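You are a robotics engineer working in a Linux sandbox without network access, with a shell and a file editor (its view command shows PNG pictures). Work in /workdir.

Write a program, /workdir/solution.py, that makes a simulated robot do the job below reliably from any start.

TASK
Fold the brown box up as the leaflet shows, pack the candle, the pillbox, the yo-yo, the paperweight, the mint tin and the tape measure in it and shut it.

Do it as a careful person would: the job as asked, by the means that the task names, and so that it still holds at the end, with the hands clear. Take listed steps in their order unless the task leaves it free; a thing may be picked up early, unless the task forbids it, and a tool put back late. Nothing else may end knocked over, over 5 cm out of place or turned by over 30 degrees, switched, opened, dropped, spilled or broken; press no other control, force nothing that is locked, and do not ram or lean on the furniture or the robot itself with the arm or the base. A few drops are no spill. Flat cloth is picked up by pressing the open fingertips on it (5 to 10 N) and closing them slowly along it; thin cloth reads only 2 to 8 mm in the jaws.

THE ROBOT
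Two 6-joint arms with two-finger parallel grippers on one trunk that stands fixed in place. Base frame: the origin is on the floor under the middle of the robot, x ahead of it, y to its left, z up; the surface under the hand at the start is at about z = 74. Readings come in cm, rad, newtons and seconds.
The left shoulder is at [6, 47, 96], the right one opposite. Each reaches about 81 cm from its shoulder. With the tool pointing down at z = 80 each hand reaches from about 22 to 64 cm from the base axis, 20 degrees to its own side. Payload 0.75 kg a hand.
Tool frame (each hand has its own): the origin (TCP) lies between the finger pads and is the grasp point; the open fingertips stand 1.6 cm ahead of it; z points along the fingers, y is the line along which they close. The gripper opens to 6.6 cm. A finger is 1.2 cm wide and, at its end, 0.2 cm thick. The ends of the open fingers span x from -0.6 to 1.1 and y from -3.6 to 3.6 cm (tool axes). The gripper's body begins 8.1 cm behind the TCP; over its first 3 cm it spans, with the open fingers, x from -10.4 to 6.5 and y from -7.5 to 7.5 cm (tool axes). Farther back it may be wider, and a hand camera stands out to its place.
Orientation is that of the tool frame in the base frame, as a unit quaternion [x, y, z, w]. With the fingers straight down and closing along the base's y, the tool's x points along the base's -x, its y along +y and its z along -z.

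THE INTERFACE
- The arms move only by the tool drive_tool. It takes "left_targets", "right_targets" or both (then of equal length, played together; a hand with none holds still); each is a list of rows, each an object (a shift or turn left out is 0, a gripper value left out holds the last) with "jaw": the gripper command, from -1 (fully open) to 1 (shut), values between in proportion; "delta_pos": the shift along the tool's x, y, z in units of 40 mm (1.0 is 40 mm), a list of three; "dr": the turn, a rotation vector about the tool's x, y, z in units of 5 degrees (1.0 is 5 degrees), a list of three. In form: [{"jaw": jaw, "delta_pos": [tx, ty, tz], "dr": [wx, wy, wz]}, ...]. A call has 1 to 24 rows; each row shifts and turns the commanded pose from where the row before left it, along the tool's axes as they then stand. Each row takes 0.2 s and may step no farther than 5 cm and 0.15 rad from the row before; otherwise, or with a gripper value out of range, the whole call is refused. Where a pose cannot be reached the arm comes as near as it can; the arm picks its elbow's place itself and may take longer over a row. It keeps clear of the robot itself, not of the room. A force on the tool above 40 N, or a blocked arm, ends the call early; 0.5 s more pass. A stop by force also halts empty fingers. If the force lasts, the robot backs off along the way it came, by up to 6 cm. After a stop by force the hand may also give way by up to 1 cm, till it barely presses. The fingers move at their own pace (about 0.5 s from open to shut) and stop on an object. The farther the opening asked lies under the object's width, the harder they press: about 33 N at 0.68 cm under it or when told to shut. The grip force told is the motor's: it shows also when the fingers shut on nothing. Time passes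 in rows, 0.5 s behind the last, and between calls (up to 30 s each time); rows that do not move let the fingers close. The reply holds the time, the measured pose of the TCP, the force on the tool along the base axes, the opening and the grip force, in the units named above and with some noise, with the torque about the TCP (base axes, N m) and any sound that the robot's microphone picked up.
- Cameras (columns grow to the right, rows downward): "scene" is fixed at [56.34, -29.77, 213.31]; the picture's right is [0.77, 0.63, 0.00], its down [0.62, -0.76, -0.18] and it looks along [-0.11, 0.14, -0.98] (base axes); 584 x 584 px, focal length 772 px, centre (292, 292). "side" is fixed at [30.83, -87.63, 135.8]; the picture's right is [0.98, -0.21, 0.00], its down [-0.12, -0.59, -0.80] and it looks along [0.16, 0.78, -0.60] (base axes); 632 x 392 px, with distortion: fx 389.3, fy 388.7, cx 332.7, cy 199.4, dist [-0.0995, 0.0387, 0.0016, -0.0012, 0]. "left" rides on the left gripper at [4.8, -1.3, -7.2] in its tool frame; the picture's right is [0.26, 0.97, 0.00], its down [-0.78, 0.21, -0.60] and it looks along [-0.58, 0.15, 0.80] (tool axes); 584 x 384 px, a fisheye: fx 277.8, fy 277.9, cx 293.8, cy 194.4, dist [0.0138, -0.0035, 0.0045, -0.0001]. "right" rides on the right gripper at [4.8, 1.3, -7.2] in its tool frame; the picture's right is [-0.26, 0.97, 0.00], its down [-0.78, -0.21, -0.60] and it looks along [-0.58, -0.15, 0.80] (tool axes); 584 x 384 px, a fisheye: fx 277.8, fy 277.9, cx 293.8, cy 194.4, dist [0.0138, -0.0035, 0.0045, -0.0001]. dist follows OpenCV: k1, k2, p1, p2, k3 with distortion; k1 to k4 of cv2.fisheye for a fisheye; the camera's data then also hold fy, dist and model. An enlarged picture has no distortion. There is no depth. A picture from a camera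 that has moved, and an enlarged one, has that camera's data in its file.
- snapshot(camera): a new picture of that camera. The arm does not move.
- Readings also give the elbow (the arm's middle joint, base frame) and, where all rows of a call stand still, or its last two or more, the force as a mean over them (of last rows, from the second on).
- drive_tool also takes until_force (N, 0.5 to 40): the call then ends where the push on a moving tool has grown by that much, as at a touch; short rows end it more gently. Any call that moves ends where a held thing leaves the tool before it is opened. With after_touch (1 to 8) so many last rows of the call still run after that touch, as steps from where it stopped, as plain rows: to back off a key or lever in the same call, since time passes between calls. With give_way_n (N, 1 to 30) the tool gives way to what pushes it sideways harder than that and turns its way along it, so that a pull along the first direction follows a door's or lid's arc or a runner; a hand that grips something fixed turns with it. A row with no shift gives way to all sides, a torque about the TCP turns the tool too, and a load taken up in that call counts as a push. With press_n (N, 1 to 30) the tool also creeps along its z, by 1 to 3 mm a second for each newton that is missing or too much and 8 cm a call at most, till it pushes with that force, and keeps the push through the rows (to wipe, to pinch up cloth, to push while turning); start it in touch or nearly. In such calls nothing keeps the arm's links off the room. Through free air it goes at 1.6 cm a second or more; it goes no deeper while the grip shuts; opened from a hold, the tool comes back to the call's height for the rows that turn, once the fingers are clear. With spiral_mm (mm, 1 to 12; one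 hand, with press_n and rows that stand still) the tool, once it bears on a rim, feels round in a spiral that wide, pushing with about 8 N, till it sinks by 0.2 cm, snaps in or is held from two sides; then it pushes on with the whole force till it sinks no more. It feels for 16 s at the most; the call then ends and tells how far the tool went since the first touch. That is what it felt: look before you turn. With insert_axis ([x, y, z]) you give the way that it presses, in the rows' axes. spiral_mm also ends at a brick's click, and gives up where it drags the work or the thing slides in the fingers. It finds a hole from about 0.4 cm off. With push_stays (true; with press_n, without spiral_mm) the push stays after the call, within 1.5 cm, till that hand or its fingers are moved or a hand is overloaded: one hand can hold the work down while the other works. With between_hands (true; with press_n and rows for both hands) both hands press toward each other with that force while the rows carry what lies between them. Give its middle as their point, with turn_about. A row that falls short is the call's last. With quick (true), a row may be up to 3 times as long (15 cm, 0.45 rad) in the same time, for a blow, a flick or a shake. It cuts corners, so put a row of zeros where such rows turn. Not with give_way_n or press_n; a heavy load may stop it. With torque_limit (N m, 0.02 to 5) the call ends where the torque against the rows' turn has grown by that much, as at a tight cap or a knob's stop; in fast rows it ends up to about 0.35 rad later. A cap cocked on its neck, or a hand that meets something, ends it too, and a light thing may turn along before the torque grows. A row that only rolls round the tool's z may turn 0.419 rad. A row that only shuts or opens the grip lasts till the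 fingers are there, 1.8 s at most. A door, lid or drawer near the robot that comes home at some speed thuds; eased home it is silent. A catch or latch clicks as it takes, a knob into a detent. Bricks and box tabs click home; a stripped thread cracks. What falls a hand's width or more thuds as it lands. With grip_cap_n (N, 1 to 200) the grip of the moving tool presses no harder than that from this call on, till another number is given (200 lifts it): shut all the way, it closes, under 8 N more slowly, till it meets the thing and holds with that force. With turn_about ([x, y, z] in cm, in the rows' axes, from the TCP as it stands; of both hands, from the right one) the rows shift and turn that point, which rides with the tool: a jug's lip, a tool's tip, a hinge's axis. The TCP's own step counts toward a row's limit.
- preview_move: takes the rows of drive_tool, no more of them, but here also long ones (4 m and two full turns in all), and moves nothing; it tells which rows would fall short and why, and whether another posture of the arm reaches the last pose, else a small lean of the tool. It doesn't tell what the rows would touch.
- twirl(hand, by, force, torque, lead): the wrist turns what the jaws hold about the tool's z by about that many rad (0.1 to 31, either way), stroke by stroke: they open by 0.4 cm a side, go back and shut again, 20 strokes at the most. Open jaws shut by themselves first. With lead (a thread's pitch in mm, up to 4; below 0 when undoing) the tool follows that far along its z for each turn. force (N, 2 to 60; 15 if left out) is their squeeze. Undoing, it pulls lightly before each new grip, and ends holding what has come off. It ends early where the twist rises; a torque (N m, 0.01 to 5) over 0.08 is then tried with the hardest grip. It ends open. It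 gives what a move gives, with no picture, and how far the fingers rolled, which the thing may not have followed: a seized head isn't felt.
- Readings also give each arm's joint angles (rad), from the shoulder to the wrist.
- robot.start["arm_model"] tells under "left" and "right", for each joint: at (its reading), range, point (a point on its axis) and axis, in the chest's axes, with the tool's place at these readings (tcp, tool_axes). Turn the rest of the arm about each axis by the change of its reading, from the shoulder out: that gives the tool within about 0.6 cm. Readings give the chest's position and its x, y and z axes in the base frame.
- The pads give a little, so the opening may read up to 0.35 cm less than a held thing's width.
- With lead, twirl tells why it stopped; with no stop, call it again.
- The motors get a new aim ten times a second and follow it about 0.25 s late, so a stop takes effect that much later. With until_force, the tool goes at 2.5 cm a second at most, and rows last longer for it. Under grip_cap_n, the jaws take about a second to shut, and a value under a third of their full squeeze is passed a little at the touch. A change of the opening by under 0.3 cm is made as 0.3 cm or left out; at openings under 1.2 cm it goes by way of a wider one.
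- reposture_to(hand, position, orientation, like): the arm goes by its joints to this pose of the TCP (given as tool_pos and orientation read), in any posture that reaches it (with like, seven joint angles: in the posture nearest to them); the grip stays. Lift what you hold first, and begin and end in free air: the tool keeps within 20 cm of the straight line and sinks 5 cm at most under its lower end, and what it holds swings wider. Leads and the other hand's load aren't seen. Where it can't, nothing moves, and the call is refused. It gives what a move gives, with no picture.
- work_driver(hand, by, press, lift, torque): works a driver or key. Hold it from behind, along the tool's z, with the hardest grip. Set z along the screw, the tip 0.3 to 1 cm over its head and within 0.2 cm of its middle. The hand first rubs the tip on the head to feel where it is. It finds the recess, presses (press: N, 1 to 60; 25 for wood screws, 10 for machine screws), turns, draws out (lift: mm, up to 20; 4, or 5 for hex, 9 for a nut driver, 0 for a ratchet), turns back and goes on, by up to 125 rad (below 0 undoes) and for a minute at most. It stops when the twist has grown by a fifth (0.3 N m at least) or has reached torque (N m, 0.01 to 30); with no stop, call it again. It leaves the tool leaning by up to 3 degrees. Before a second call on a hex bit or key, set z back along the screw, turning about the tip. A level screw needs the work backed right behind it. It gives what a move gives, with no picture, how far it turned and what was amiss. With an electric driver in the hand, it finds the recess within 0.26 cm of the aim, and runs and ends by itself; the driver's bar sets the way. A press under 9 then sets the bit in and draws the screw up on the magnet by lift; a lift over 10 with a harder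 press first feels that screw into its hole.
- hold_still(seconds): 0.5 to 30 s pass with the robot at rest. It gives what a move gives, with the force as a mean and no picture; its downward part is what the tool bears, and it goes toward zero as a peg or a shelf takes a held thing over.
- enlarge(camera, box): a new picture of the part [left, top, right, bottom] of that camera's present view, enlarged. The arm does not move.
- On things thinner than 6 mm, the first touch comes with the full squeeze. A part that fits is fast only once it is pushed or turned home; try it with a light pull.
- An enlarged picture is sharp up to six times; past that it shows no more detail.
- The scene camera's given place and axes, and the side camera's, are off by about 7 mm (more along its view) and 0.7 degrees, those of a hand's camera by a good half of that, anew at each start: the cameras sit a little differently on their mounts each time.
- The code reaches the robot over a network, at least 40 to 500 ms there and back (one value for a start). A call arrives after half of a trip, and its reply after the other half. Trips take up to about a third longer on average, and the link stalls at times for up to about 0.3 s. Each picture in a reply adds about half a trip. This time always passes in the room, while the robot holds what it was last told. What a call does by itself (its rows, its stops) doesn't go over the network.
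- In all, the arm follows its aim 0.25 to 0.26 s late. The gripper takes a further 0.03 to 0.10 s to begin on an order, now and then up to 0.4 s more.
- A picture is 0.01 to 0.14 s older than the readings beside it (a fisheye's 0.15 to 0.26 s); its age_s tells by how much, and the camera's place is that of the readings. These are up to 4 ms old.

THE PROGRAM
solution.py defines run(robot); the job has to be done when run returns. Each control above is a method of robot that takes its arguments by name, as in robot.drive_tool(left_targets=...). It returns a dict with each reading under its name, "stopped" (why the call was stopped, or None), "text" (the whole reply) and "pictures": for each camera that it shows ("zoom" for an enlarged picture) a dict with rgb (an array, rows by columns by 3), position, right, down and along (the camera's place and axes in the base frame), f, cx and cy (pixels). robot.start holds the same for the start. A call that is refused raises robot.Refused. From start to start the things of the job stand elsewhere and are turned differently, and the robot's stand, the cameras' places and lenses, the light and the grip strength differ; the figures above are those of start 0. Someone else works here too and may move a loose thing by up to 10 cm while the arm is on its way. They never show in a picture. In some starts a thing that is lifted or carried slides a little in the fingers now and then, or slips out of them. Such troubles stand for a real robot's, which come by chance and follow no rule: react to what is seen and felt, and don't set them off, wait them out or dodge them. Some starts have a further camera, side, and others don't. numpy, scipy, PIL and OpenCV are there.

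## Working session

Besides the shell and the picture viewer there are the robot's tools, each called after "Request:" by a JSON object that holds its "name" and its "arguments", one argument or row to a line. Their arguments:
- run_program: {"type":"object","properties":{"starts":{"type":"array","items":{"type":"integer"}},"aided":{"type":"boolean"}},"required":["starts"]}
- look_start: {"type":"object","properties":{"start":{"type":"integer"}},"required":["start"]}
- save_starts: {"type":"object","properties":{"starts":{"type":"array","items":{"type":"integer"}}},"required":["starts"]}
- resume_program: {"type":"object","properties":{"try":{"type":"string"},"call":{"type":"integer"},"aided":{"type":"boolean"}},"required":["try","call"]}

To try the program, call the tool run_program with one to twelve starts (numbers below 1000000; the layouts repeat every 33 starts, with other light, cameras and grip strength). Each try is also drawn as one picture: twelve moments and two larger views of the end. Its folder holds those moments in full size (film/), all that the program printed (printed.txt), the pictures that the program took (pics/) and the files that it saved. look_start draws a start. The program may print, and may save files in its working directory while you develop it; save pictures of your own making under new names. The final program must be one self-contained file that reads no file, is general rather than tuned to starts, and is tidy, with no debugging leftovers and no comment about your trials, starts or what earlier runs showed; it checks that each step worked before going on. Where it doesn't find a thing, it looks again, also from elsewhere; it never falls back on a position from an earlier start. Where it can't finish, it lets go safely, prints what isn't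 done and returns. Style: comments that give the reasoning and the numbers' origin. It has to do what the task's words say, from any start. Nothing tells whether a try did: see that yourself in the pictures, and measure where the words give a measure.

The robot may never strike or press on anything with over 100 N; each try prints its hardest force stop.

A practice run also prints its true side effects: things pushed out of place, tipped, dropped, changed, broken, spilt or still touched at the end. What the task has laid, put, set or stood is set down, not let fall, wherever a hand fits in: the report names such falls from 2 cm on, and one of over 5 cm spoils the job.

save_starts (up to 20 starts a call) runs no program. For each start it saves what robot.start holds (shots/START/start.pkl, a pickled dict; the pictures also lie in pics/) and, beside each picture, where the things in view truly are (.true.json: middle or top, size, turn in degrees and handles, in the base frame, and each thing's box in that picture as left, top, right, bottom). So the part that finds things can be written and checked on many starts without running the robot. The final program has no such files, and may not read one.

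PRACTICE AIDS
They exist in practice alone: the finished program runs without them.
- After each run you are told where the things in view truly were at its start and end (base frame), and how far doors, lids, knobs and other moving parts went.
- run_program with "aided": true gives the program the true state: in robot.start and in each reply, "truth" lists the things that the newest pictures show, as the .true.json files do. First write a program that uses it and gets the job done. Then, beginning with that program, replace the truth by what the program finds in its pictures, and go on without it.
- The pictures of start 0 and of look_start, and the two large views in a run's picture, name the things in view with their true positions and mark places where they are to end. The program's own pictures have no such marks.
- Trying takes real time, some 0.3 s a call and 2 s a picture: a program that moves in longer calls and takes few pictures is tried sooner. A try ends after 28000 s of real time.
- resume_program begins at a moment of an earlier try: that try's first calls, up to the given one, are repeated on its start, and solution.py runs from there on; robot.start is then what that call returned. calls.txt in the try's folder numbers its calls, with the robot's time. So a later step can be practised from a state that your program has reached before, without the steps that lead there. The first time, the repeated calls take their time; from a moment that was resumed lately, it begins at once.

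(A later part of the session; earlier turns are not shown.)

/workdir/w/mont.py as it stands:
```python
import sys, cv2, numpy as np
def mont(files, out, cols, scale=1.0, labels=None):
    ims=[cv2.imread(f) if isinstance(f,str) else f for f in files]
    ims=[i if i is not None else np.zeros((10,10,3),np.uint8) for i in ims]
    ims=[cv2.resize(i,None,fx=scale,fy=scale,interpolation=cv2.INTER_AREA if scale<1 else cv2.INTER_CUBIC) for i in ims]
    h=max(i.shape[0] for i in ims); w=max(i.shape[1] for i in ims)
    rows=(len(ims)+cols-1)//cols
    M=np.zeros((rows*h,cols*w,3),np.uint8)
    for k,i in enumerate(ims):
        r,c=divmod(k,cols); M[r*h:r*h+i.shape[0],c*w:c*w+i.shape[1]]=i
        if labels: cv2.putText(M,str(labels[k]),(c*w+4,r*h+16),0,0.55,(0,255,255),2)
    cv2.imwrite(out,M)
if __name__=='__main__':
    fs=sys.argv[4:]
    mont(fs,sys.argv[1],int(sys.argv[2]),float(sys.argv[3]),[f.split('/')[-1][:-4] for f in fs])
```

Request:
{"name": "run_program", "arguments": {
  "starts": [0],
  "aided": true
}}

```text
start 0: the program ran to its end; ended at 0 s after 3 calls; force stops 0; side effects: none; picture: runs/002_start0/film.png
truly, at the start (base frame, cm): brown box middle [41.4, -15.2, 74.1], turned -172.0 degrees; candle middle [34.2, 22.2, 76.2], turned -90.0 degrees; brown box inside top [41.5, -15.3, 74.3], turned -172.0 degrees; pillbox middle [34.2, 13.2, 75.8], turned -90.0 degrees; yo-yo middle [43.2, 22.1, 76.2], turned -90.0 degrees; paperweight middle [43.2, 13.1, 75.9], turned -90.0 degrees; mint tin middle [52.2, 22.1, 75.7], turned -90.0 degrees; tape measure middle [51.9, 13.1, 75.7], turned -90.0 degrees; blue kit board middle [43.2, 17.6, 74.4], turned -90.0 degrees; brown box right front ear middle [27.7, -5.7, 74.1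], turned to -0.0 degrees (shut 90.0, open 0.0); brown box wall top middle [39.7, -1.8, 74.1], turned to -0.0 degrees (shut 90.0, open 0.0); brown box front wall middle [40.0, -4.3, 74.1], turned to -0.0 degrees (shut 90.0, open 0.0); brown box inner wall middle [39.3, 0.8, 74.1], turned to 0.0 degrees (shut 90.0, open 0.0); brown box right side middle [29.1, -16.8, 74.1], turned to 0.0 degrees (shut 90.0, open 0.0); brown box left front ear middle [52.3, -2.4, 74.1], turned to -0.0 degrees (shut 90.0, open 0.0); brown box right back ear middle [30.6, -27.6, 74.1], turned to 0.0 degrees (shut 90.0, open 0.0)
truly, at the end (base frame, cm): brown box middle [41.4, -15.2, 74.1], turned -172.0 degrees; candle middle [34.2, 22.2, 76.2], turned -90.0 degrees; brown box inside top [41.5, -15.3, 74.3], turned -172.0 degrees; pillbox middle [34.2, 13.2, 75.8], turned -90.0 degrees; yo-yo middle [43.2, 22.1, 76.2], turned -90.0 degrees; paperweight middle [43.2, 13.1, 75.9], turned -90.0 degrees; mint tin middle [52.2, 22.1, 75.7], turned -90.0 degrees; tape measure middle [51.9, 13.1, 75.7], turned -90.0 degrees; blue kit board middle [43.2, 17.6, 74.4], turned -90.0 degrees; brown box right front ear middle [27.7, -5.7, 74.1], turned to -0.0 degrees (shut 90.0, open 0.0); brown box wall top middle [39.7, -1.8, 74.1], turned to -0.0 degrees (shut 90.0, open 0.0); brown box front wall middle [40.0, -4.3, 74.1], turned to -0.0 degrees (shut 90.0, open 0.0); brown box inner wall middle [39.3, 0.8, 74.1], turned to 0.0 degrees (shut 90.0, open 0.0); brown box right side middle [29.1, -16.8, 74.1], turned to 0.0 degrees (shut 90.0, open 0.0); brown box left front ear middle [52.3, -2.4, 74.1], turned to -0.0 degrees (shut 90.0, open 0.0); brown box right back ear middle [30.6, -27.6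, 74.1], turned to 0.0 degrees (shut 90.0, open 0.0)
truly, parts that move: brown box right front ear turns from 90 (shut) to 0 (open) degrees: -0 at the start, -0 to -0 on the way, -0 at the end; brown box wall top turns from 90 (shut) to 0 (open) degrees: -0 at the start, -0 to -0 on the way, -0 at the end; brown box front wall turns from 90 (shut) to 0 (open) degrees: -0 at the start, -0 to -0 on the way, -0 at the end; brown box inner wall turns from 90 (shut) to 0 (open) degrees: 0 at the start, 0 to 0 on the way, 0 at the end; brown box right side turns from 90 (shut) to 0 (open) degrees: 0 at the start, 0 to 0 on the way, 0 at the end; brown box left front ear turns from 90 (shut) to 0 (open) degrees: -0 at the start, -0 to -0 on the way, -0 at the end; brown box right back ear turns from 90 (shut) to 0 (open) degrees: 0 at the start, 0 to 0 on the way, 0 at the end
': -172.0, 'tilt': 0, 'foot_top_z': [74.0, 74.3]}
{'name': 'candle', 'centre': [34.2, 22.2, 76.2], 'size': [4.6, 4.6, 2.6], 'yaw': -90.0, 'tilt': 0, 'foot_top_z': [74.9, 77.5]}
{'name': 'brown box inside', 'top': [41.5, -15.3, 74.3], 'size': [17.6, 13.6], 'yaw': -172.0}
{'name': 'pillbox', 'centre': [34.2, 13.2, 75.8], 'size': [3.9, 3.9, 1.8], 'yaw': -90.0, 'tilt': 0, 'foot_top_z': [74.9, 76.7]}
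{'name': 'yo-yo', 'centre': [43.2, 22.1, 76.2], 'size': [5.0, 5.0, 2.6], 'yaw': -90.0, 'tilt': 0, 'foot_top_z': [74.9, 77.5]}
{'name': 'paperweight', 'centre': [43.2, 13.1, 75.9], 'size': [5.2, 4.5, 2.0], 'yaw': -90.0, 'tilt': 0, 'foot_top_z': [74.9, 76.9]}
{'name': 'mint tin', 'centre': [52.2, 22.1, 75.7], 'size': [4.2, 5.6, 1.7], 'yaw': -90.0, 'tilt': 0, 'foot_top_z': [74.9, 76.6]}
{'name': 'tape measure', 'centre': [51.9, 13.1, 75.7], 'size': [5.0, 5.5, 1.7], 'yaw': -90.0, 'tilt': 0, 'foot_top_z': [74.9, 76.6]}
{'name': 'blue kit board', 'centre': [43.2, 17.6, 74.4], 'size': [19.0, 28.0, 0.9], 'yaw': -90.0, 'tilt': 0, 'foot_top_z': [74.0, 74.9]}
{'name': 'brown box right front ear', 'centre': [27.7, -5.7, 74.1], 'handles': [[27.8, -3.5, 74.1]], 'moves': 'turns', 'axis': [0.99, 0.13, 0.0], 'pivot': [28.0, -8.6, 74.1], 'now': -0.0, 'shut_open': [90.0, 0.0]}
{'name': 'brown box wall top', 'centre': [39.7, -1.8, 74.1], 'moves': 'turns', 'axis': [0.99, 0.13, 0.0], 'pivot': [39.7, -2.1, 74.1], 'now': -0.0, 'shut_open': [90.0, 0.0]}
{'name': 'brown box front wall', 'centre': [40.0, -4.3, 74.1], 'moves': 'turns', 'axis': [0.99, 0.13, 0.0], 'pivot': [40.3, -6.6, 74.1], 'now': -0.0, 'shut_open': [90.0, 0.0]}
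{'name': 'brown box inner wall', 'centre': [39.3, 0.8, 74.1], 'handles': [[39.1, 2.2, 74.1]], 'moves': 'turns', 'axis': [0.99, 0.13, 0.0], 'pivot': [39.6, -1.4, 74.1], 'now': 0.0, 'shut_open': [90.0, 0.0]}
{'name': 'brown box right side', 'centre': [29.1, -16.8, 74.1], 'moves': 'turns', 'axis': [-0.13, 0.99, 0.0], 'pivot': [31.4, -16.5, 74.1], 'now': 0.0, 'shut_open': [90.0, 0.0]}
{'name': 'brown box left front ear', 'centre': [52.3, -2.4, 74.1], 'handles': [[51.0, -0.4, 74.1]], 'moves': 'turns', 'axis': [0.99, 0.13, 0.0], 'pivot': [52.7, -5.3, 74.1], 'now': -0.0, 'shut_open': [90.0, 0.0]}
{'name': 'brown box right back ear', 'centre': [30.6, -27.6, 74.1], 'handles': [[31.3, -29.4, 74.1]], 'moves': 'turns', 'axis': [-0.99, -0.13, 0.0], 'pivot': [30.2, -25.1, 74.1], 'now': 0.0, 'shut_open': [90.0, 0.0]}
1.69 times; it has an f, cx and cy of its own
dict_keys(['zoom'])
```

```bash
cd /workdir; ls -R runs/002_start0; cat runs/002_start0/calls.txt; tail -30 runs/002_start0/printed.txt | cut -c1-300 | tail -8; cat > solution.py <<'E'
import numpy as np
def run(robot):
    for b in ([250,20,390,130],[370,20,520,140],[250,100,390,210],[370,100,510,210]):
        r=robot.enlarge(camera='scene', box=b)
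    for x in range(250,520,65):
      for y in (35,85,130):
        r=robot.enlarge(camera='scene', box=[x-5,y,x+75,y+70])
    print(r['text'])
E
```

```text
runs/002_start0:
calls.txt
film
film.png
pics
printed.txt
solution.py

runs/002_start0/film:
00_0s.png
01_0s.png
02_0s.png
03_0s.png
04_0s.png
05_0s.png
06_0s.png
07_0s.png
08_0s.png
09_0s.png
10_0s.png
11_0s.png

runs/002_start0/pics:
000_left.json
000_left.png
000_right.json
000_right.png
000_scene.json
000_scene.png
000_side.json
000_side.png
001_zoom.json
001_zoom.png
002_zoom.json
002_zoom.png
003_zoom.json
003_zoom.png
1 0.1 s enlarge
2 0.2 s enlarge
3 0.4 s enlarge
{'name': 'brown box wall top', 'centre': [39.7, -1.8, 74.1], 'moves': 'turns', 'axis': [0.99, 0.13, 0.0], 'pivot': [39.7, -2.1, 74.1], 'now': -0.0, 'shut_open': [90.0, 0.0]}
{'name': 'brown box front wall', 'centre': [40.0, -4.3, 74.1], 'moves': 'turns', 'axis': [0.99, 0.13, 0.0], 'pivot': [40.3, -6.6, 74.1], 'now': -0.0, 'shut_open': [90.0, 0.0]}
{'name': 'brown box inner wall', 'centre': [39.3, 0.8, 74.1], 'handles': [[39.1, 2.2, 74.1]], 'moves': 'turns', 'axis': [0.99, 0.13, 0.0], 'pivot': [39.6, -1.4, 74.1], 'now': 0.0, 'shut_open': [90.0, 0.0]}
{'name': 'brown box right side', 'centre': [29.1, -16.8, 74.1], 'moves': 'turns', 'axis': [-0.13, 0.99, 0.0], 'pivot': [31.4, -16.5, 74.1], 'now': 0.0, 'shut_open': [90.0, 0.0]}
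{'name': 'brown box left front ear', 'centre': [52.3, -2.4, 74.1], 'handles': [[51.0, -0.4, 74.1]], 'moves': 'turns', 'axis': [0.99, 0.13, 0.0], 'pivot': [52.7, -5.3, 74.1], 'now': -0.0, 'shut_open': [90.0, 0.0]}
{'name': 'brown box right back ear', 'centre': [30.6, -27.6, 74.1], 'handles': [[31.3, -29.4, 74.1]], 'moves': 'turns', 'axis': [-0.99, -0.13, 0.0], 'pivot': [30.2, -25.1, 74.1], 'now': 0.0, 'shut_open': [90.0, 0.0]}
1.69 times; it has an f, cx and cy of its own
dict_keys(['zoom'])
```

Request:
{"name": "run_program", "arguments": {
  "starts": [7]
}}

```text
start 7: the program crashed; ended at 2 s after 17 calls; force stops 0; side effects: none; picture: runs/003_start7/film.png
truly, at the start (base frame, cm): brown box middle [39.7, -10.1, 74.1], turned 170.0 degrees; candle middle [35.0, 25.9, 76.2], turned -92.0 degrees; brown box inside top [39.6, -10.2, 74.3], turned 170.0 degrees; pillbox middle [34.6, 16.9, 75.8], turned -92.0 degrees; yo-yo middle [44.0, 25.5, 76.2], turned -92.0 degrees; paperweight middle [43.6, 16.5, 75.9], turned -92.0 degrees; mint tin middle [53.0, 25.1, 75.7], turned -92.0 degrees; tape measure middle [52.3, 16.1, 75.7], turned -92.0 degrees; blue kit board middle [43.8, 21.0, 74.4], turned -92.0 degrees; brown box right side middle [27.4, -8.0, 74.1], turned to 0.0 degrees (shut 90.0, open 0.0); brown box right front ear middle [29.3, 3.1, 74.1], turned to -0.0 degrees (shut 90.0, open 0.0); towel basket middle [63.5, 49.0, 77.5], turned -90.0 degrees; dishtowel middle [66.2, 47.7, 76.5], its own corners [[66.6, 60.6, 74.5], [59.3, 46.8, 74.7], [72.2, 36.1, 74.5], [72.6, 49.0, 76.1]], 22% lying open; brown box front wall middle [41.5, 0.7, 74.1], turned to -0.0 degrees (shut 90.0, open 0.0); brown box wall top middle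 [41.9, 3.3, 74.1], turned to -0.0 degrees (shut 90.0, open 0.0); brown box right back ear middle [25.6, -18.7, 74.1], turned to 0.0 degrees (shut 90.0, open 0.0)
truly, at the end (base frame, cm): brown box middle [39.7, -10.1, 74.1], turned 170.0 degrees; candle middle [35.0, 25.9, 76.2], turned -92.0 degrees; brown box inside top [39.6, -10.2, 74.3], turned 170.0 degrees; pillbox middle [34.6, 16.9, 75.8], turned -92.0 degrees; yo-yo middle [44.0, 25.5, 76.2], turned -92.0 degrees; paperweight middle [43.6, 16.5, 75.9], turned -92.0 degrees; mint tin middle [53.0, 25.1, 75.7], turned -92.0 degrees; tape measure middle [52.3, 16.1, 75.7], turned -92.0 degrees; blue kit board middle [43.8, 21.0, 74.4], turned -92.0 degrees; brown box right side middle [27.4, -8.0, 74.1], turned to 0.0 degrees (shut 90.0, open 0.0); brown box right front ear middle [29.3, 3.1, 74.1], turned to -0.0 degrees (shut 90.0, open 0.0); towel basket middle [63.5, 49.0, 77.5], turned -90.0 degrees; dishtowel middle [66.2, 47.7, 76.5], its own corners [[66.6, 60.6, 74.5], [59.3, 46.8, 74.7], [72.2, 36.1, 74.5], [72.6, 49.0, 76.1]], 22% lying open; brown box front wall middle [41.5, 0.7, 74.1], turned to -0.0 degrees (shut 90.0, open 0.0); brown box wall top middle [41.9, 3.3, 74.1], turned to -0.0 degrees (shut 90.0, open 0.0); brown box right back ear middle [25.6, -18.7, 74.1], turned to 0.0 degrees (shut 90.0, open 0.0)
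truly, parts that move: brown box right side turns from 90 (shut) to 0 (open) degrees: 0 at the start, 0 to 0 on the way, 0 at the end; brown box right front ear turns from 90 (shut) to 0 (open) degrees: -0 at the start, -0 to -0 on the way, -0 at the end; brown box front wall turns from 90 (shut) to 0 (open) degrees: -0 at the start, -0 to -0 on the way, -0 at the end; brown box wall top turns from 90 (shut) to 0 (open) degrees: -0 at the start, -0 to -0 on the way, -0 at the end; brown box right back ear turns from 90 (shut) to 0 (open) degrees: 0 at the start, 0 to 0 on the way, 0 at the end
Traceback (most recent call last):
  File "solution.py", line 7, in run
    r=robot.enlarge(camera='scene', box=[x-5,y,x+75,y+70])
Refused: 585 is not a number from 0 to 584
```

```bash
cd /workdir; python3 w/mont.py w/m.png 2 1.3 runs/003_start7/pics/00[1-4]_zoom.png; python3 w/mont.py w/m2.png 3 1.0 runs/003_start7/pics/00[5-9]_zoom.png runs/003_start7/pics/01*_zoom.png
```

```text
(no output)
```

View /workdir/w/m.png

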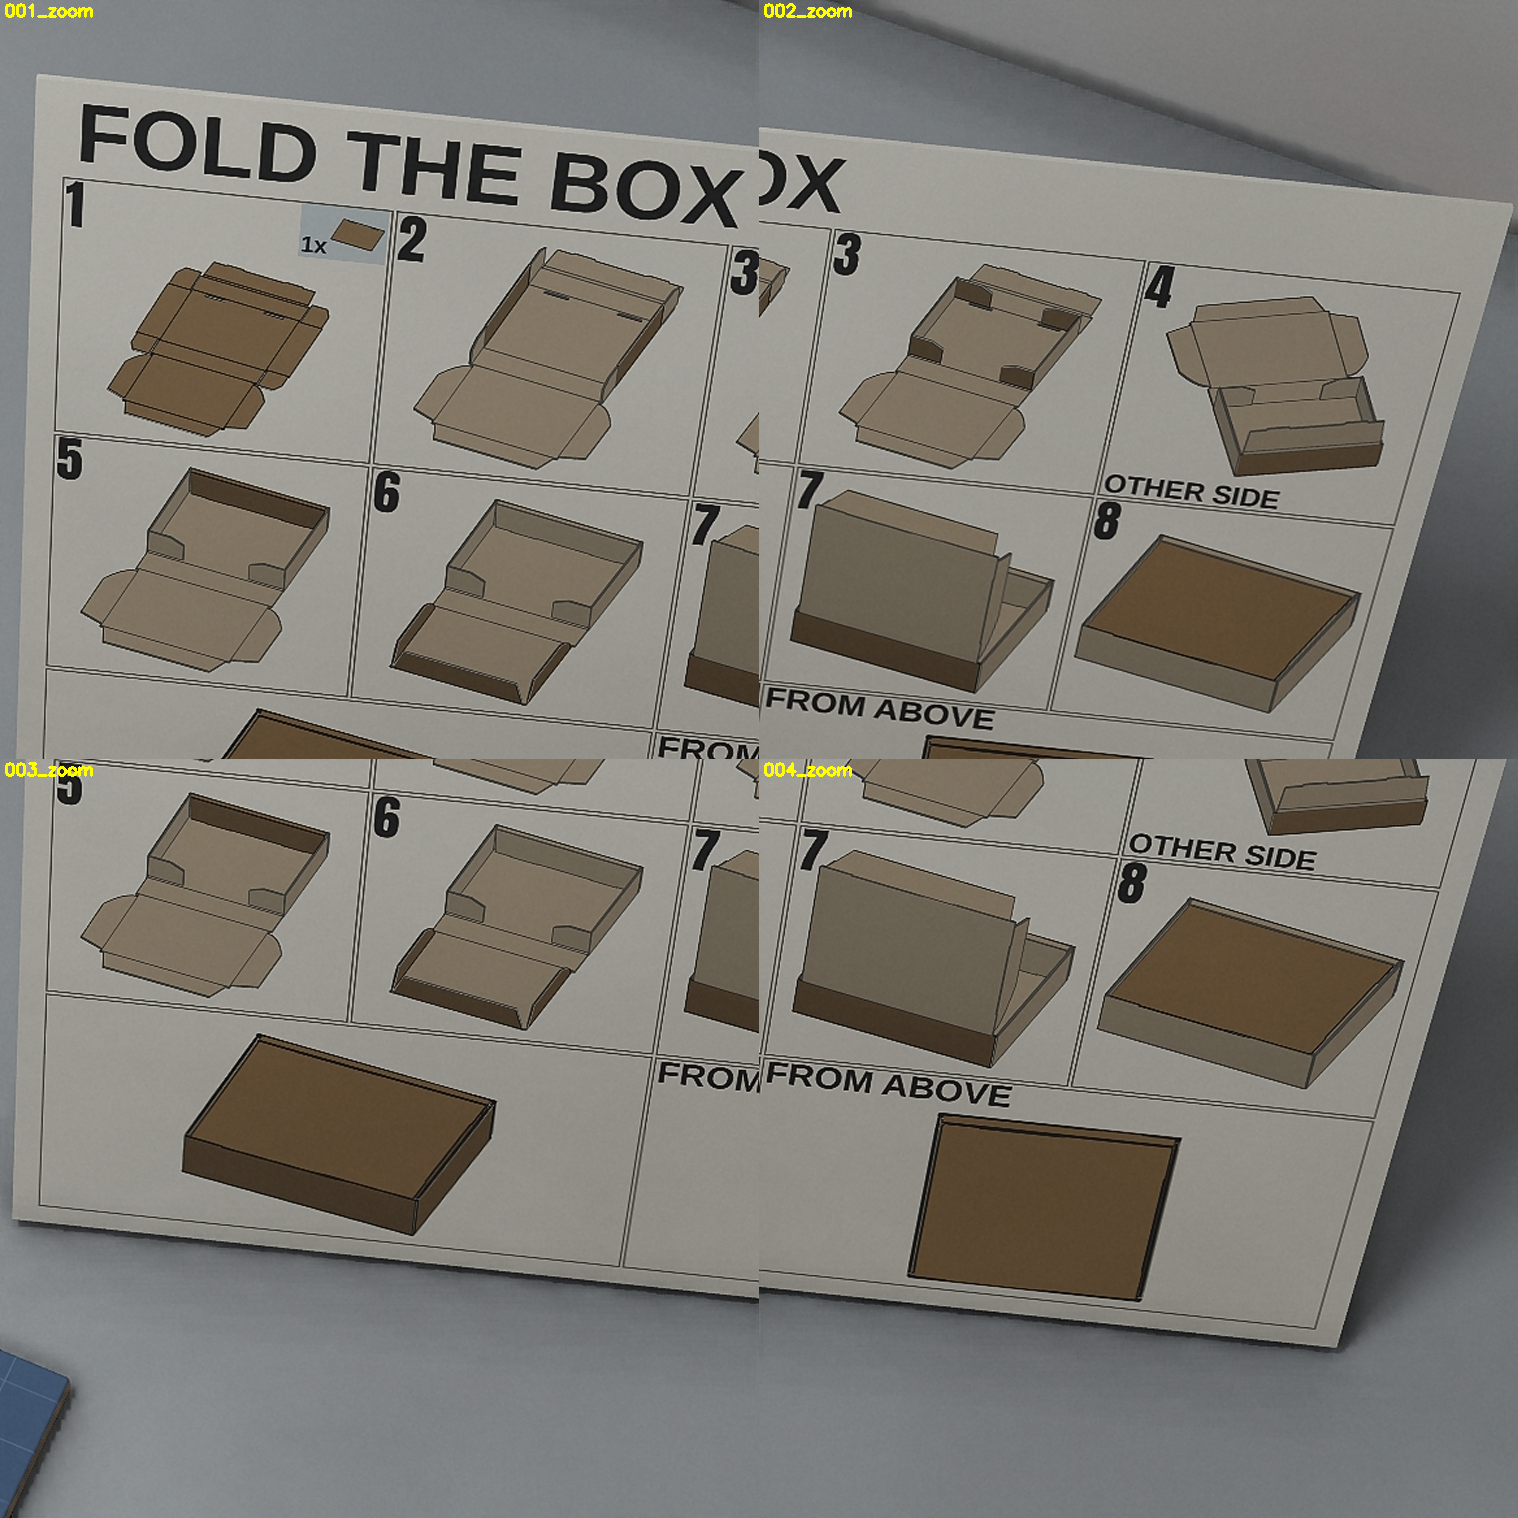

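View /workdir/runs/002_start0/pics/002_zoom.png

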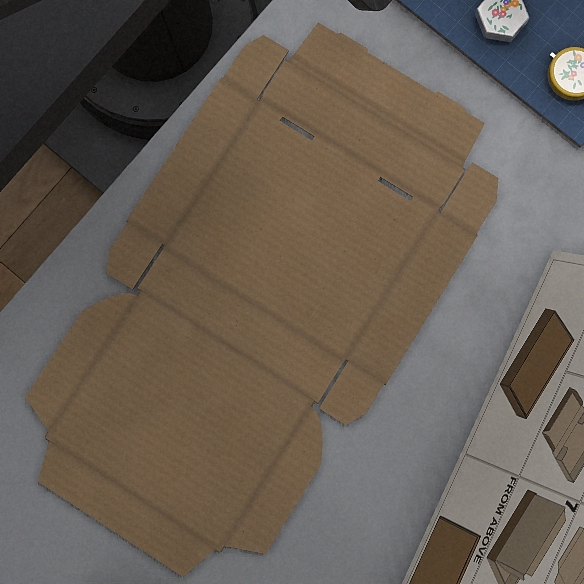

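View /workdir/w/m2.png

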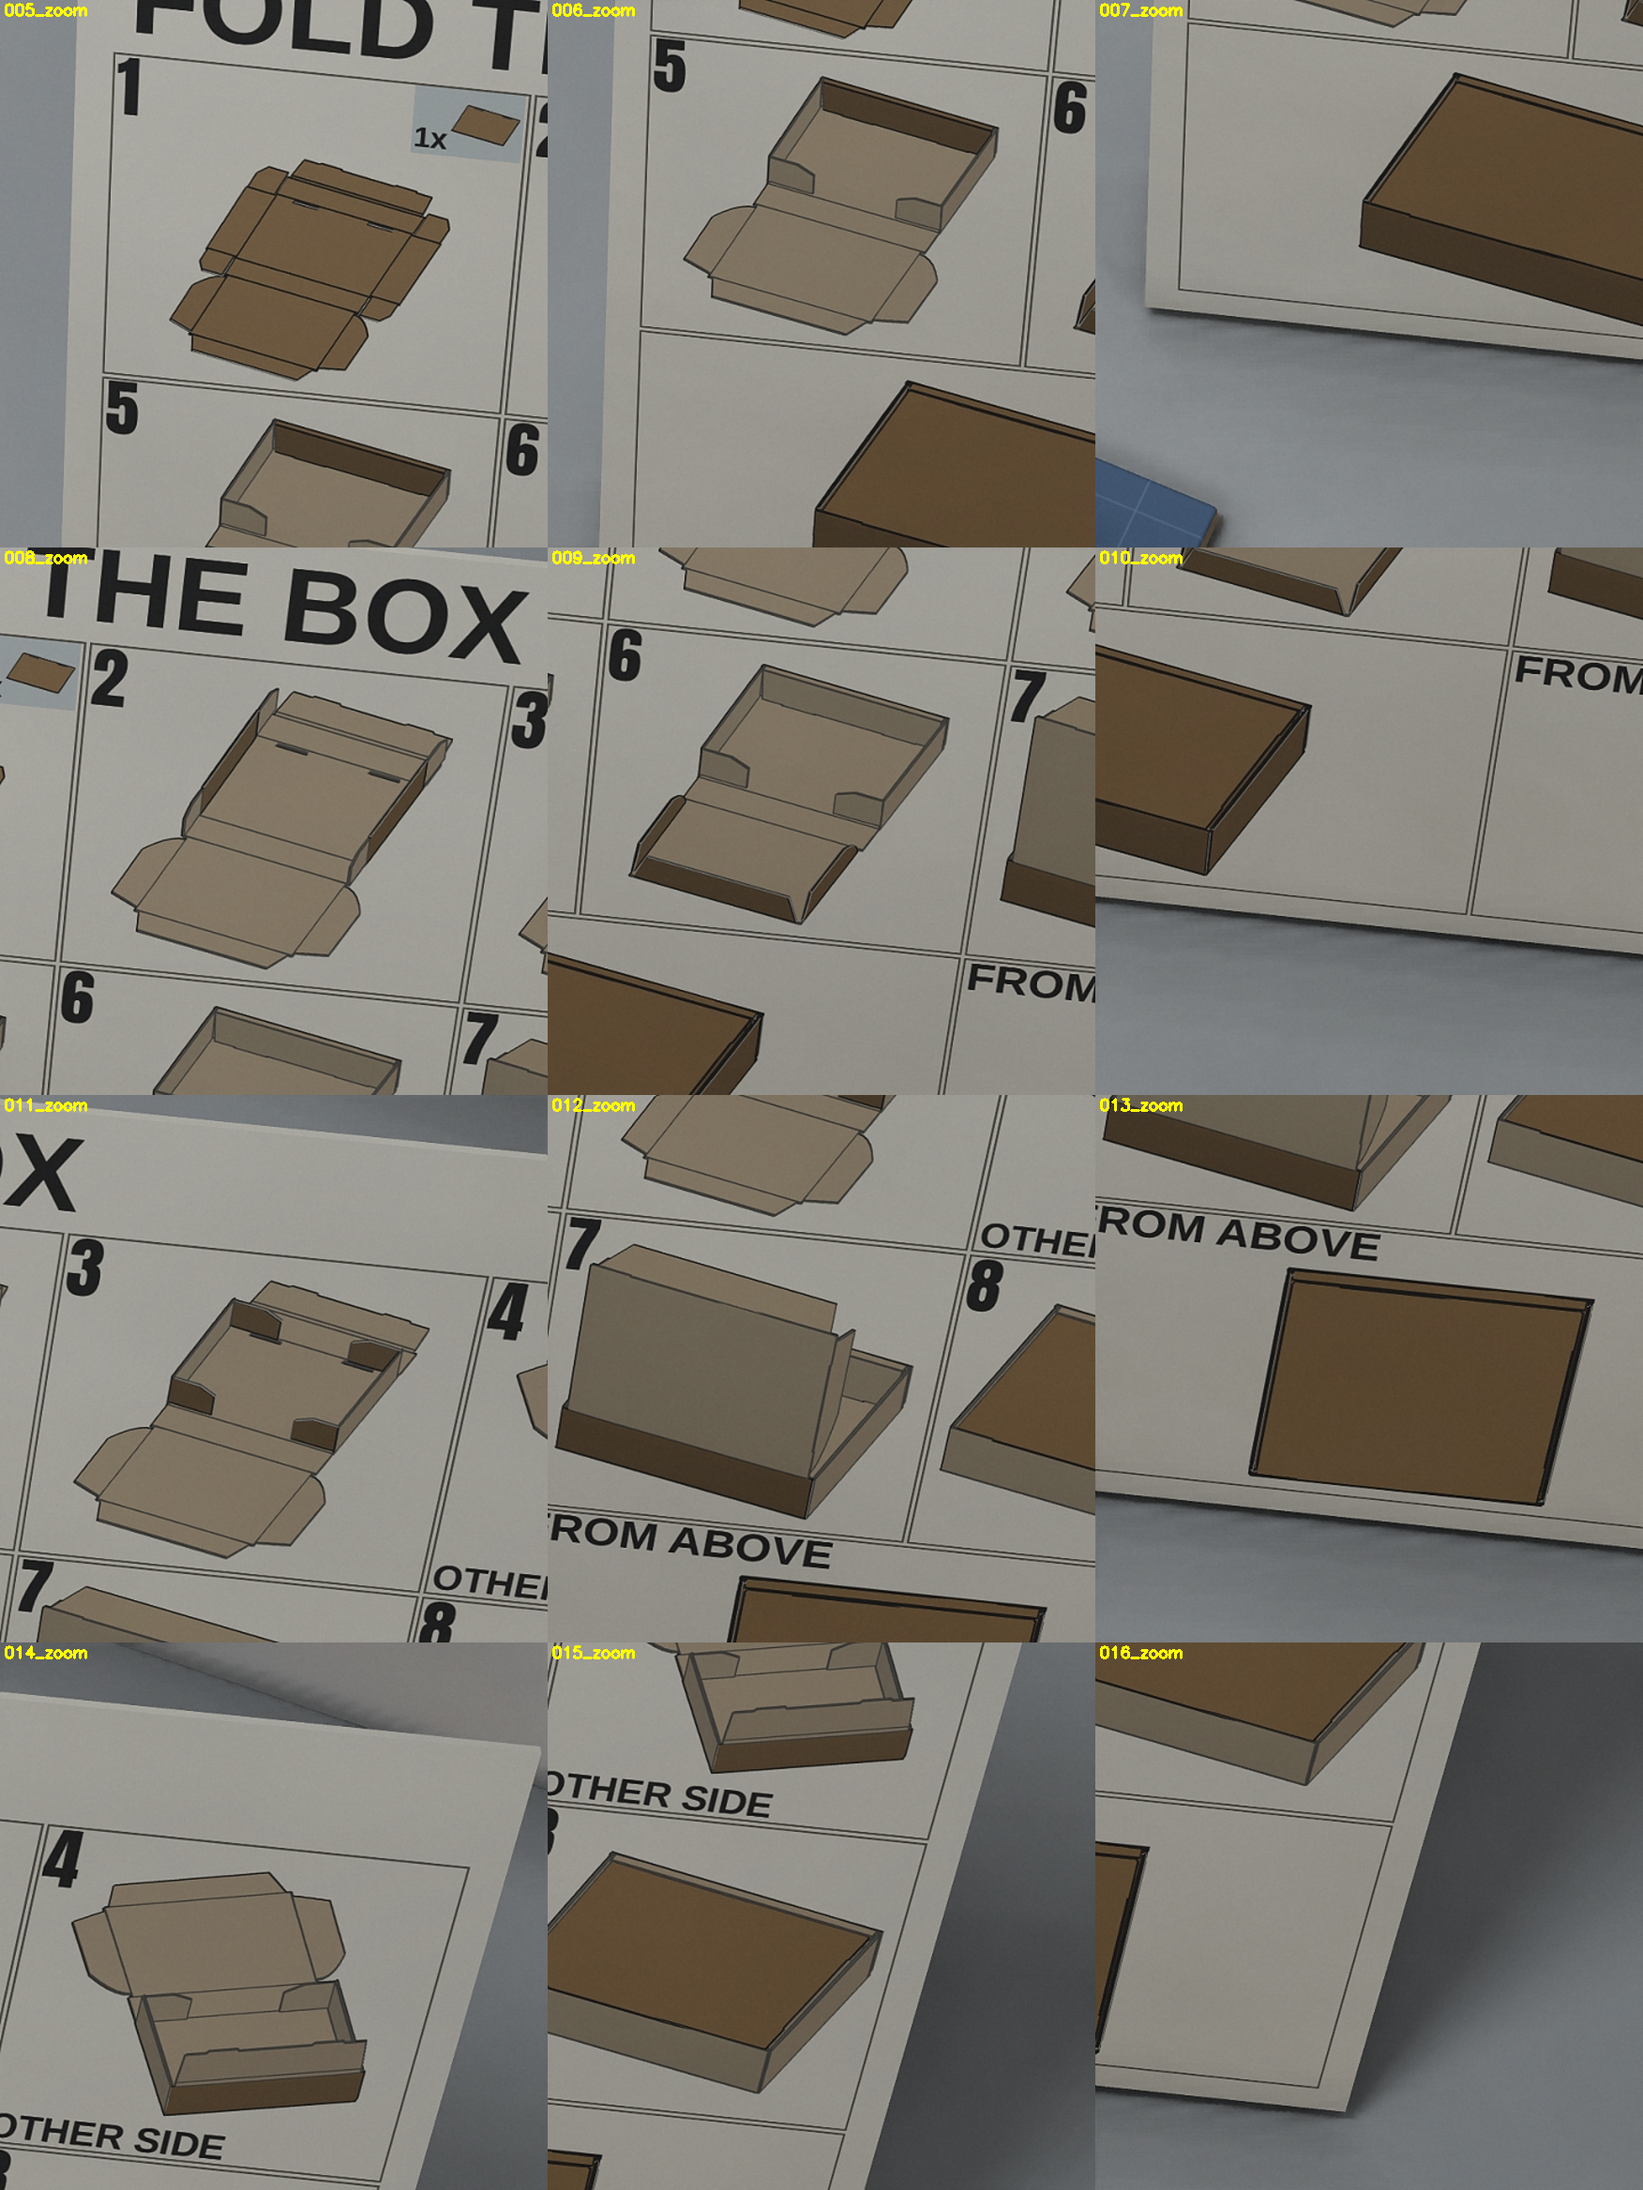

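```bash
cd /workdir; python3 - <<'E'
import json,pickle,os,numpy as np,collections,cv2
D=collections.defaultdict(list)
for i in range(20):
    t={}
    for c in ['scene','left','right','side']:
        f=f'/workdir/shots/{i}/pics/000_{c}.true.json'
        if os.path.exists(f):
            for x in json.load(open(f))['things']: t[x['name']]=x
    b=t['brown box']; a=np.radians(b['yaw']+180); R=np.array([[np.cos(a),-np.sin(a),0],[np.sin(a),np.cos(a),0],[0,0,1]])
    c=np.array(b['centre'])
    for n,x in t.items():
        if n.startswith('brown box ') and 'pivot' in x:
            D[n].append(np.r_[R.T@(np.array(x['pivot'])-c),R.T@(np.array(x['centre'])-c),R.T@np.array(x['axis']), R.T@(np.array(x['handles'][0])-c) if 'handles' in x else [0,0,0]])
np.set_printoptions(precision=2,suppress=True,linewidth=200)
for n,v in D.items(): print(n,len(v),np.mean(v,0))
E
cat > solution.py <<'E'
import numpy as np
def run(robot):
    for x in (125,210,295):
      for y in (205,305,405):
        r=robot.enlarge(camera='scene', box=[x,y,x+105,y+105])
E
```

```text
brown box right front ear 19 [-12.48   8.3    0.   -12.41  11.16   0.     1.     0.     0.   -11.98  13.38   0.  ]
brown box wall top 20 [-0.02 13.16  0.   -0.03 13.51  0.    1.    0.    0.    0.    0.    0.  ]
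brown box front wall 20 [-0.01  8.65  0.   -0.02 10.93  0.    1.    0.    0.    0.    0.    0.  ]
brown box inner wall 17 [ 0.   13.83  0.   -0.01 16.03  0.    1.    0.    0.   -0.01 17.46  0.  ]
brown box right side 20 [-10.14  -0.     0.   -12.43  -0.01   0.    -0.     1.     0.     0.     0.     0.  ]
brown box left front ear 8 [12.49  8.29  0.   12.44 11.17  0.    1.   -0.    0.   11.48 13.36  0.  ]
brown box right back ear 15 [-12.46  -8.34   0.   -12.38 -10.89   0.    -1.    -0.     0.   -11.95 -12.79   0.  ]
brown box back wall 13 [  0.01  -8.66   0.     0.02 -10.93   0.    -1.    -0.     0.     0.     0.     0.  ]
brown box right lid wing 3 [ -9.66 -21.33   0.   -11.41 -21.62   0.    -0.     1.     0.   -12.59 -22.64   0.  ]
brown box left side 5 [10.16 -0.01  0.   12.39 -0.01  0.   -0.   -1.    0.    0.    0.    0.  ]
brown box left back ear 1 [ 12.54  -8.23   0.    12.48 -10.82   0.    -1.    -0.01   0.    11.58 -12.74   0.  ]
```

Request:
{"name": "run_program", "arguments": {
  "starts": [0],
  "aided": true
}}

```text
start 0: the program ran to its end; ended at 1 s after 9 calls; force stops 0; side effects: none; picture: runs/004_start0/film.png
truly, at the start (base frame, cm): brown box middle [41.4, -15.2, 74.1], turned -172.0 degrees; candle middle [34.2, 22.2, 76.2], turned -90.0 degrees; brown box inside top [41.5, -15.3, 74.3], turned -172.0 degrees; pillbox middle [34.2, 13.2, 75.8], turned -90.0 degrees; yo-yo middle [43.2, 22.1, 76.2], turned -90.0 degrees; paperweight middle [43.2, 13.1, 75.9], turned -90.0 degrees; mint tin middle [52.2, 22.1, 75.7], turned -90.0 degrees; tape measure middle [51.9, 13.1, 75.7], turned -90.0 degrees; blue kit board middle [43.2, 17.6, 74.4], turned -90.0 degrees; brown box right front ear middle [27.7, -5.7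, 74.1], turned to -0.0 degrees (shut 90.0, open 0.0); brown box wall top middle [39.7, -1.8, 74.1], turned to -0.0 degrees (shut 90.0, open 0.0); brown box front wall middle [40.0, -4.3, 74.1], turned to -0.0 degrees (shut 90.0, open 0.0); brown box inner wall middle [39.3, 0.8, 74.1], turned to 0.0 degrees (shut 90.0, open 0.0); brown box right side middle [29.1, -16.8, 74.1], turned to 0.0 degrees (shut 90.0, open 0.0); brown box left front ear middle [52.3, -2.4, 74.1], turned to -0.0 degrees (shut 90.0, open 0.0); brown box right back ear middle [30.6, -27.6, 74.1], turned to 0.0 degrees (shut 90.0, open 0.0)
truly, at the end (base frame, cm): brown box middle [41.4, -15.2, 74.1], turned -172.0 degrees; candle middle [34.2, 22.2, 76.2], turned -90.0 degrees; brown box inside top [41.5, -15.3, 74.3], turned -172.0 degrees; pillbox middle [34.2, 13.2, 75.8], turned -90.0 degrees; yo-yo middle [43.2, 22.1, 76.2], turned -90.0 degrees; paperweight middle [43.2, 13.1, 75.9], turned -90.0 degrees; mint tin middle [52.2, 22.1, 75.7], turned -90.0 degrees; tape measure middle [51.9, 13.1, 75.7], turned -90.0 degrees; blue kit board middle [43.2, 17.6, 74.4], turned -90.0 degrees; brown box right front ear middle [27.7, -5.7, 74.1], turned to -0.0 degrees (shut 90.0, open 0.0); brown box wall top middle [39.7, -1.8, 74.1], turned to -0.0 degrees (shut 90.0, open 0.0); brown box front wall middle [40.0, -4.3, 74.1], turned to -0.0 degrees (shut 90.0, open 0.0); brown box inner wall middle [39.3, 0.8, 74.1], turned to 0.0 degrees (shut 90.0, open 0.0); brown box right side middle [29.1, -16.8, 74.1], turned to 0.0 degrees (shut 90.0, open 0.0); brown box left front ear middle [52.3, -2.4, 74.1], turned to -0.0 degrees (shut 90.0, open 0.0); brown box right back ear middle [30.6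, -27.6, 74.1], turned to 0.0 degrees (shut 90.0, open 0.0)
truly, parts that move: brown box right front ear turns from 90 (shut) to 0 (open) degrees: -0 at the start, -0 to -0 on the way, -0 at the end; brown box wall top turns from 90 (shut) to 0 (open) degrees: -0 at the start, -0 to -0 on the way, -0 at the end; brown box front wall turns from 90 (shut) to 0 (open) degrees: -0 at the start, -0 to -0 on the way, -0 at the end; brown box inner wall turns from 90 (shut) to 0 (open) degrees: 0 at the start, 0 to 0 on the way, 0 at the end; brown box right side turns from 90 (shut) to 0 (open) degrees: 0 at the start, 0 to 0 on the way, 0 at the end; brown box left front ear turns from 90 (shut) to 0 (open) degrees: -0 at the start, -0 to -0 on the way, -0 at the end; brown box right back ear turns from 90 (shut) to 0 (open) degrees: 0 at the start, 0 to 0 on the way, 0 at the end
```

```bash
cd /workdir; cat > w/rect0.py <<'E'
import json,numpy as np,cv2
a=np.radians(7.6); R=np.array([[np.cos(a),-np.sin(a),0],[np.sin(a),np.cos(a),0],[0,0,1]]); c=np.array([41.4,-15.2,74.3])
S=25
xs=np.arange(-18,18,1/S); ys=np.arange(22,-36,-1/S)
X,Y=np.meshgrid(xs,ys); P=np.stack([X,Y,0*X],-1)@R.T+c
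acc=np.zeros(X.shape+(3,)); W=np.zeros(X.shape)
for k in range(1,10):
    j=json.load(open(f'runs/004_start0/pics/00{k}_zoom.json')); im=cv2.imread(f'runs/004_start0/pics/00{k}_zoom.png')
    d=P-np.array(j['position']); z=d@np.array(j['along'])
    u=(j['f']*(d@np.array(j['right']))/z+j['cx']-.5).astype(np.float32); v=(j['f']*(d@np.array(j['down']))/z+j['cy']-.5).astype(np.float32)
    w=np.clip(np.minimum(np.minimum(u,583-u),np.minimum(v,583-v)),0,30)
    acc+=cv2.remap(im,u,v,cv2.INTER_LINEAR)*w[...,None]; W+=w
out=(acc/np.maximum(W,1e-6)[...,None]*1.5).clip(0,255).astype(np.uint8)
cv2.imwrite('w/blank.png',out)
print(j)
E
python3 w/rect0.py
```

```text
{'position': [56.34, -29.77, 213.31], 'right': [0.774, 0.6332, 0.0], 'down': [0.6228, -0.7612, -0.1808], 'along': [-0.1145, 0.1399, -0.9835], 'f': 4292.0, 'cx': -16.7, 'cy': -628.5, 'age_s': 0.042}
```

View /workdir/w/blank.png

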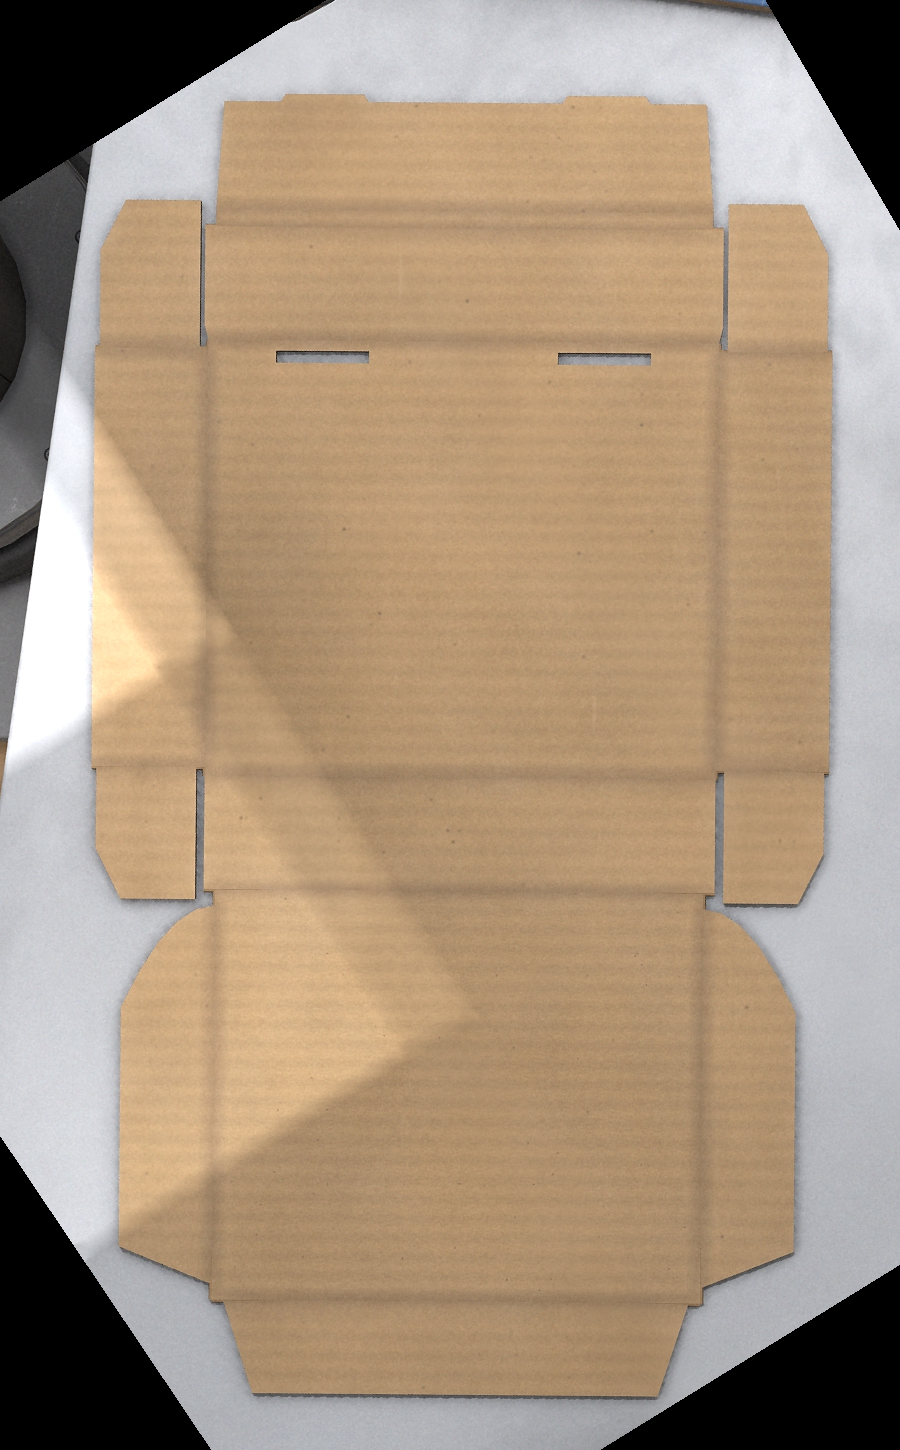

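```bash
cd /workdir
cat > solution.py <<'E'
import numpy as np, time
from scipy.spatial.transform import Rotation as Rot
def show(r,tag):
    print(tag,r['time_s'],r['right_tool_pos'],r['right_orientation'],r['right_ft_force'],r['stopped'],list(r['pictures']))
def run(robot):
    r=robot.drive_tool(right_targets=[{'delta_pos':[0,0,0]}]); print(r['text']); print(r.keys()); show(r,'0')
    for k in range(3):
        r=robot.drive_tool(right_targets=[{'delta_pos':[0,0,0]}]); show(r,'still')
    for k in range(3):
        r=robot.drive_tool(right_targets=[{'delta_pos':[-1,0,0]}]); show(r,'x+4')
    for k in range(3):
        r=robot.drive_tool(right_targets=[{'delta_pos':[0,0,1]}]); show(r,'z-4')
    for k in range(8):
        r=robot.drive_tool(right_targets=[{'delta_pos':[0,0,-.05]}]); show(r,'z+.2')
    for k in range(8):
        r=robot.drive_tool(right_targets=[{'delta_pos':[0,0.05,0]}]); show(r,'y+.2')
    r=robot.preview_move(right_targets=[{'delta_pos':[0,0,1]},{'delta_pos':[-20,0,0]}]); print(r)
    r=robot.hold_still(seconds=1); show(r,'hold')
    r=robot.snapshot(camera='side'); print(r['text']); print(r.keys())
    r=robot.enlarge(camera='side',box=[200,0,400,200])
    r=robot.enlarge(camera='right',box=[200,60,400,260]); print(r['text']); print({k:v for k,v in r['pictures']['zoom'].items() if k!='rgb'})
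    print(time.time())
E
```

```text
(no output)
```

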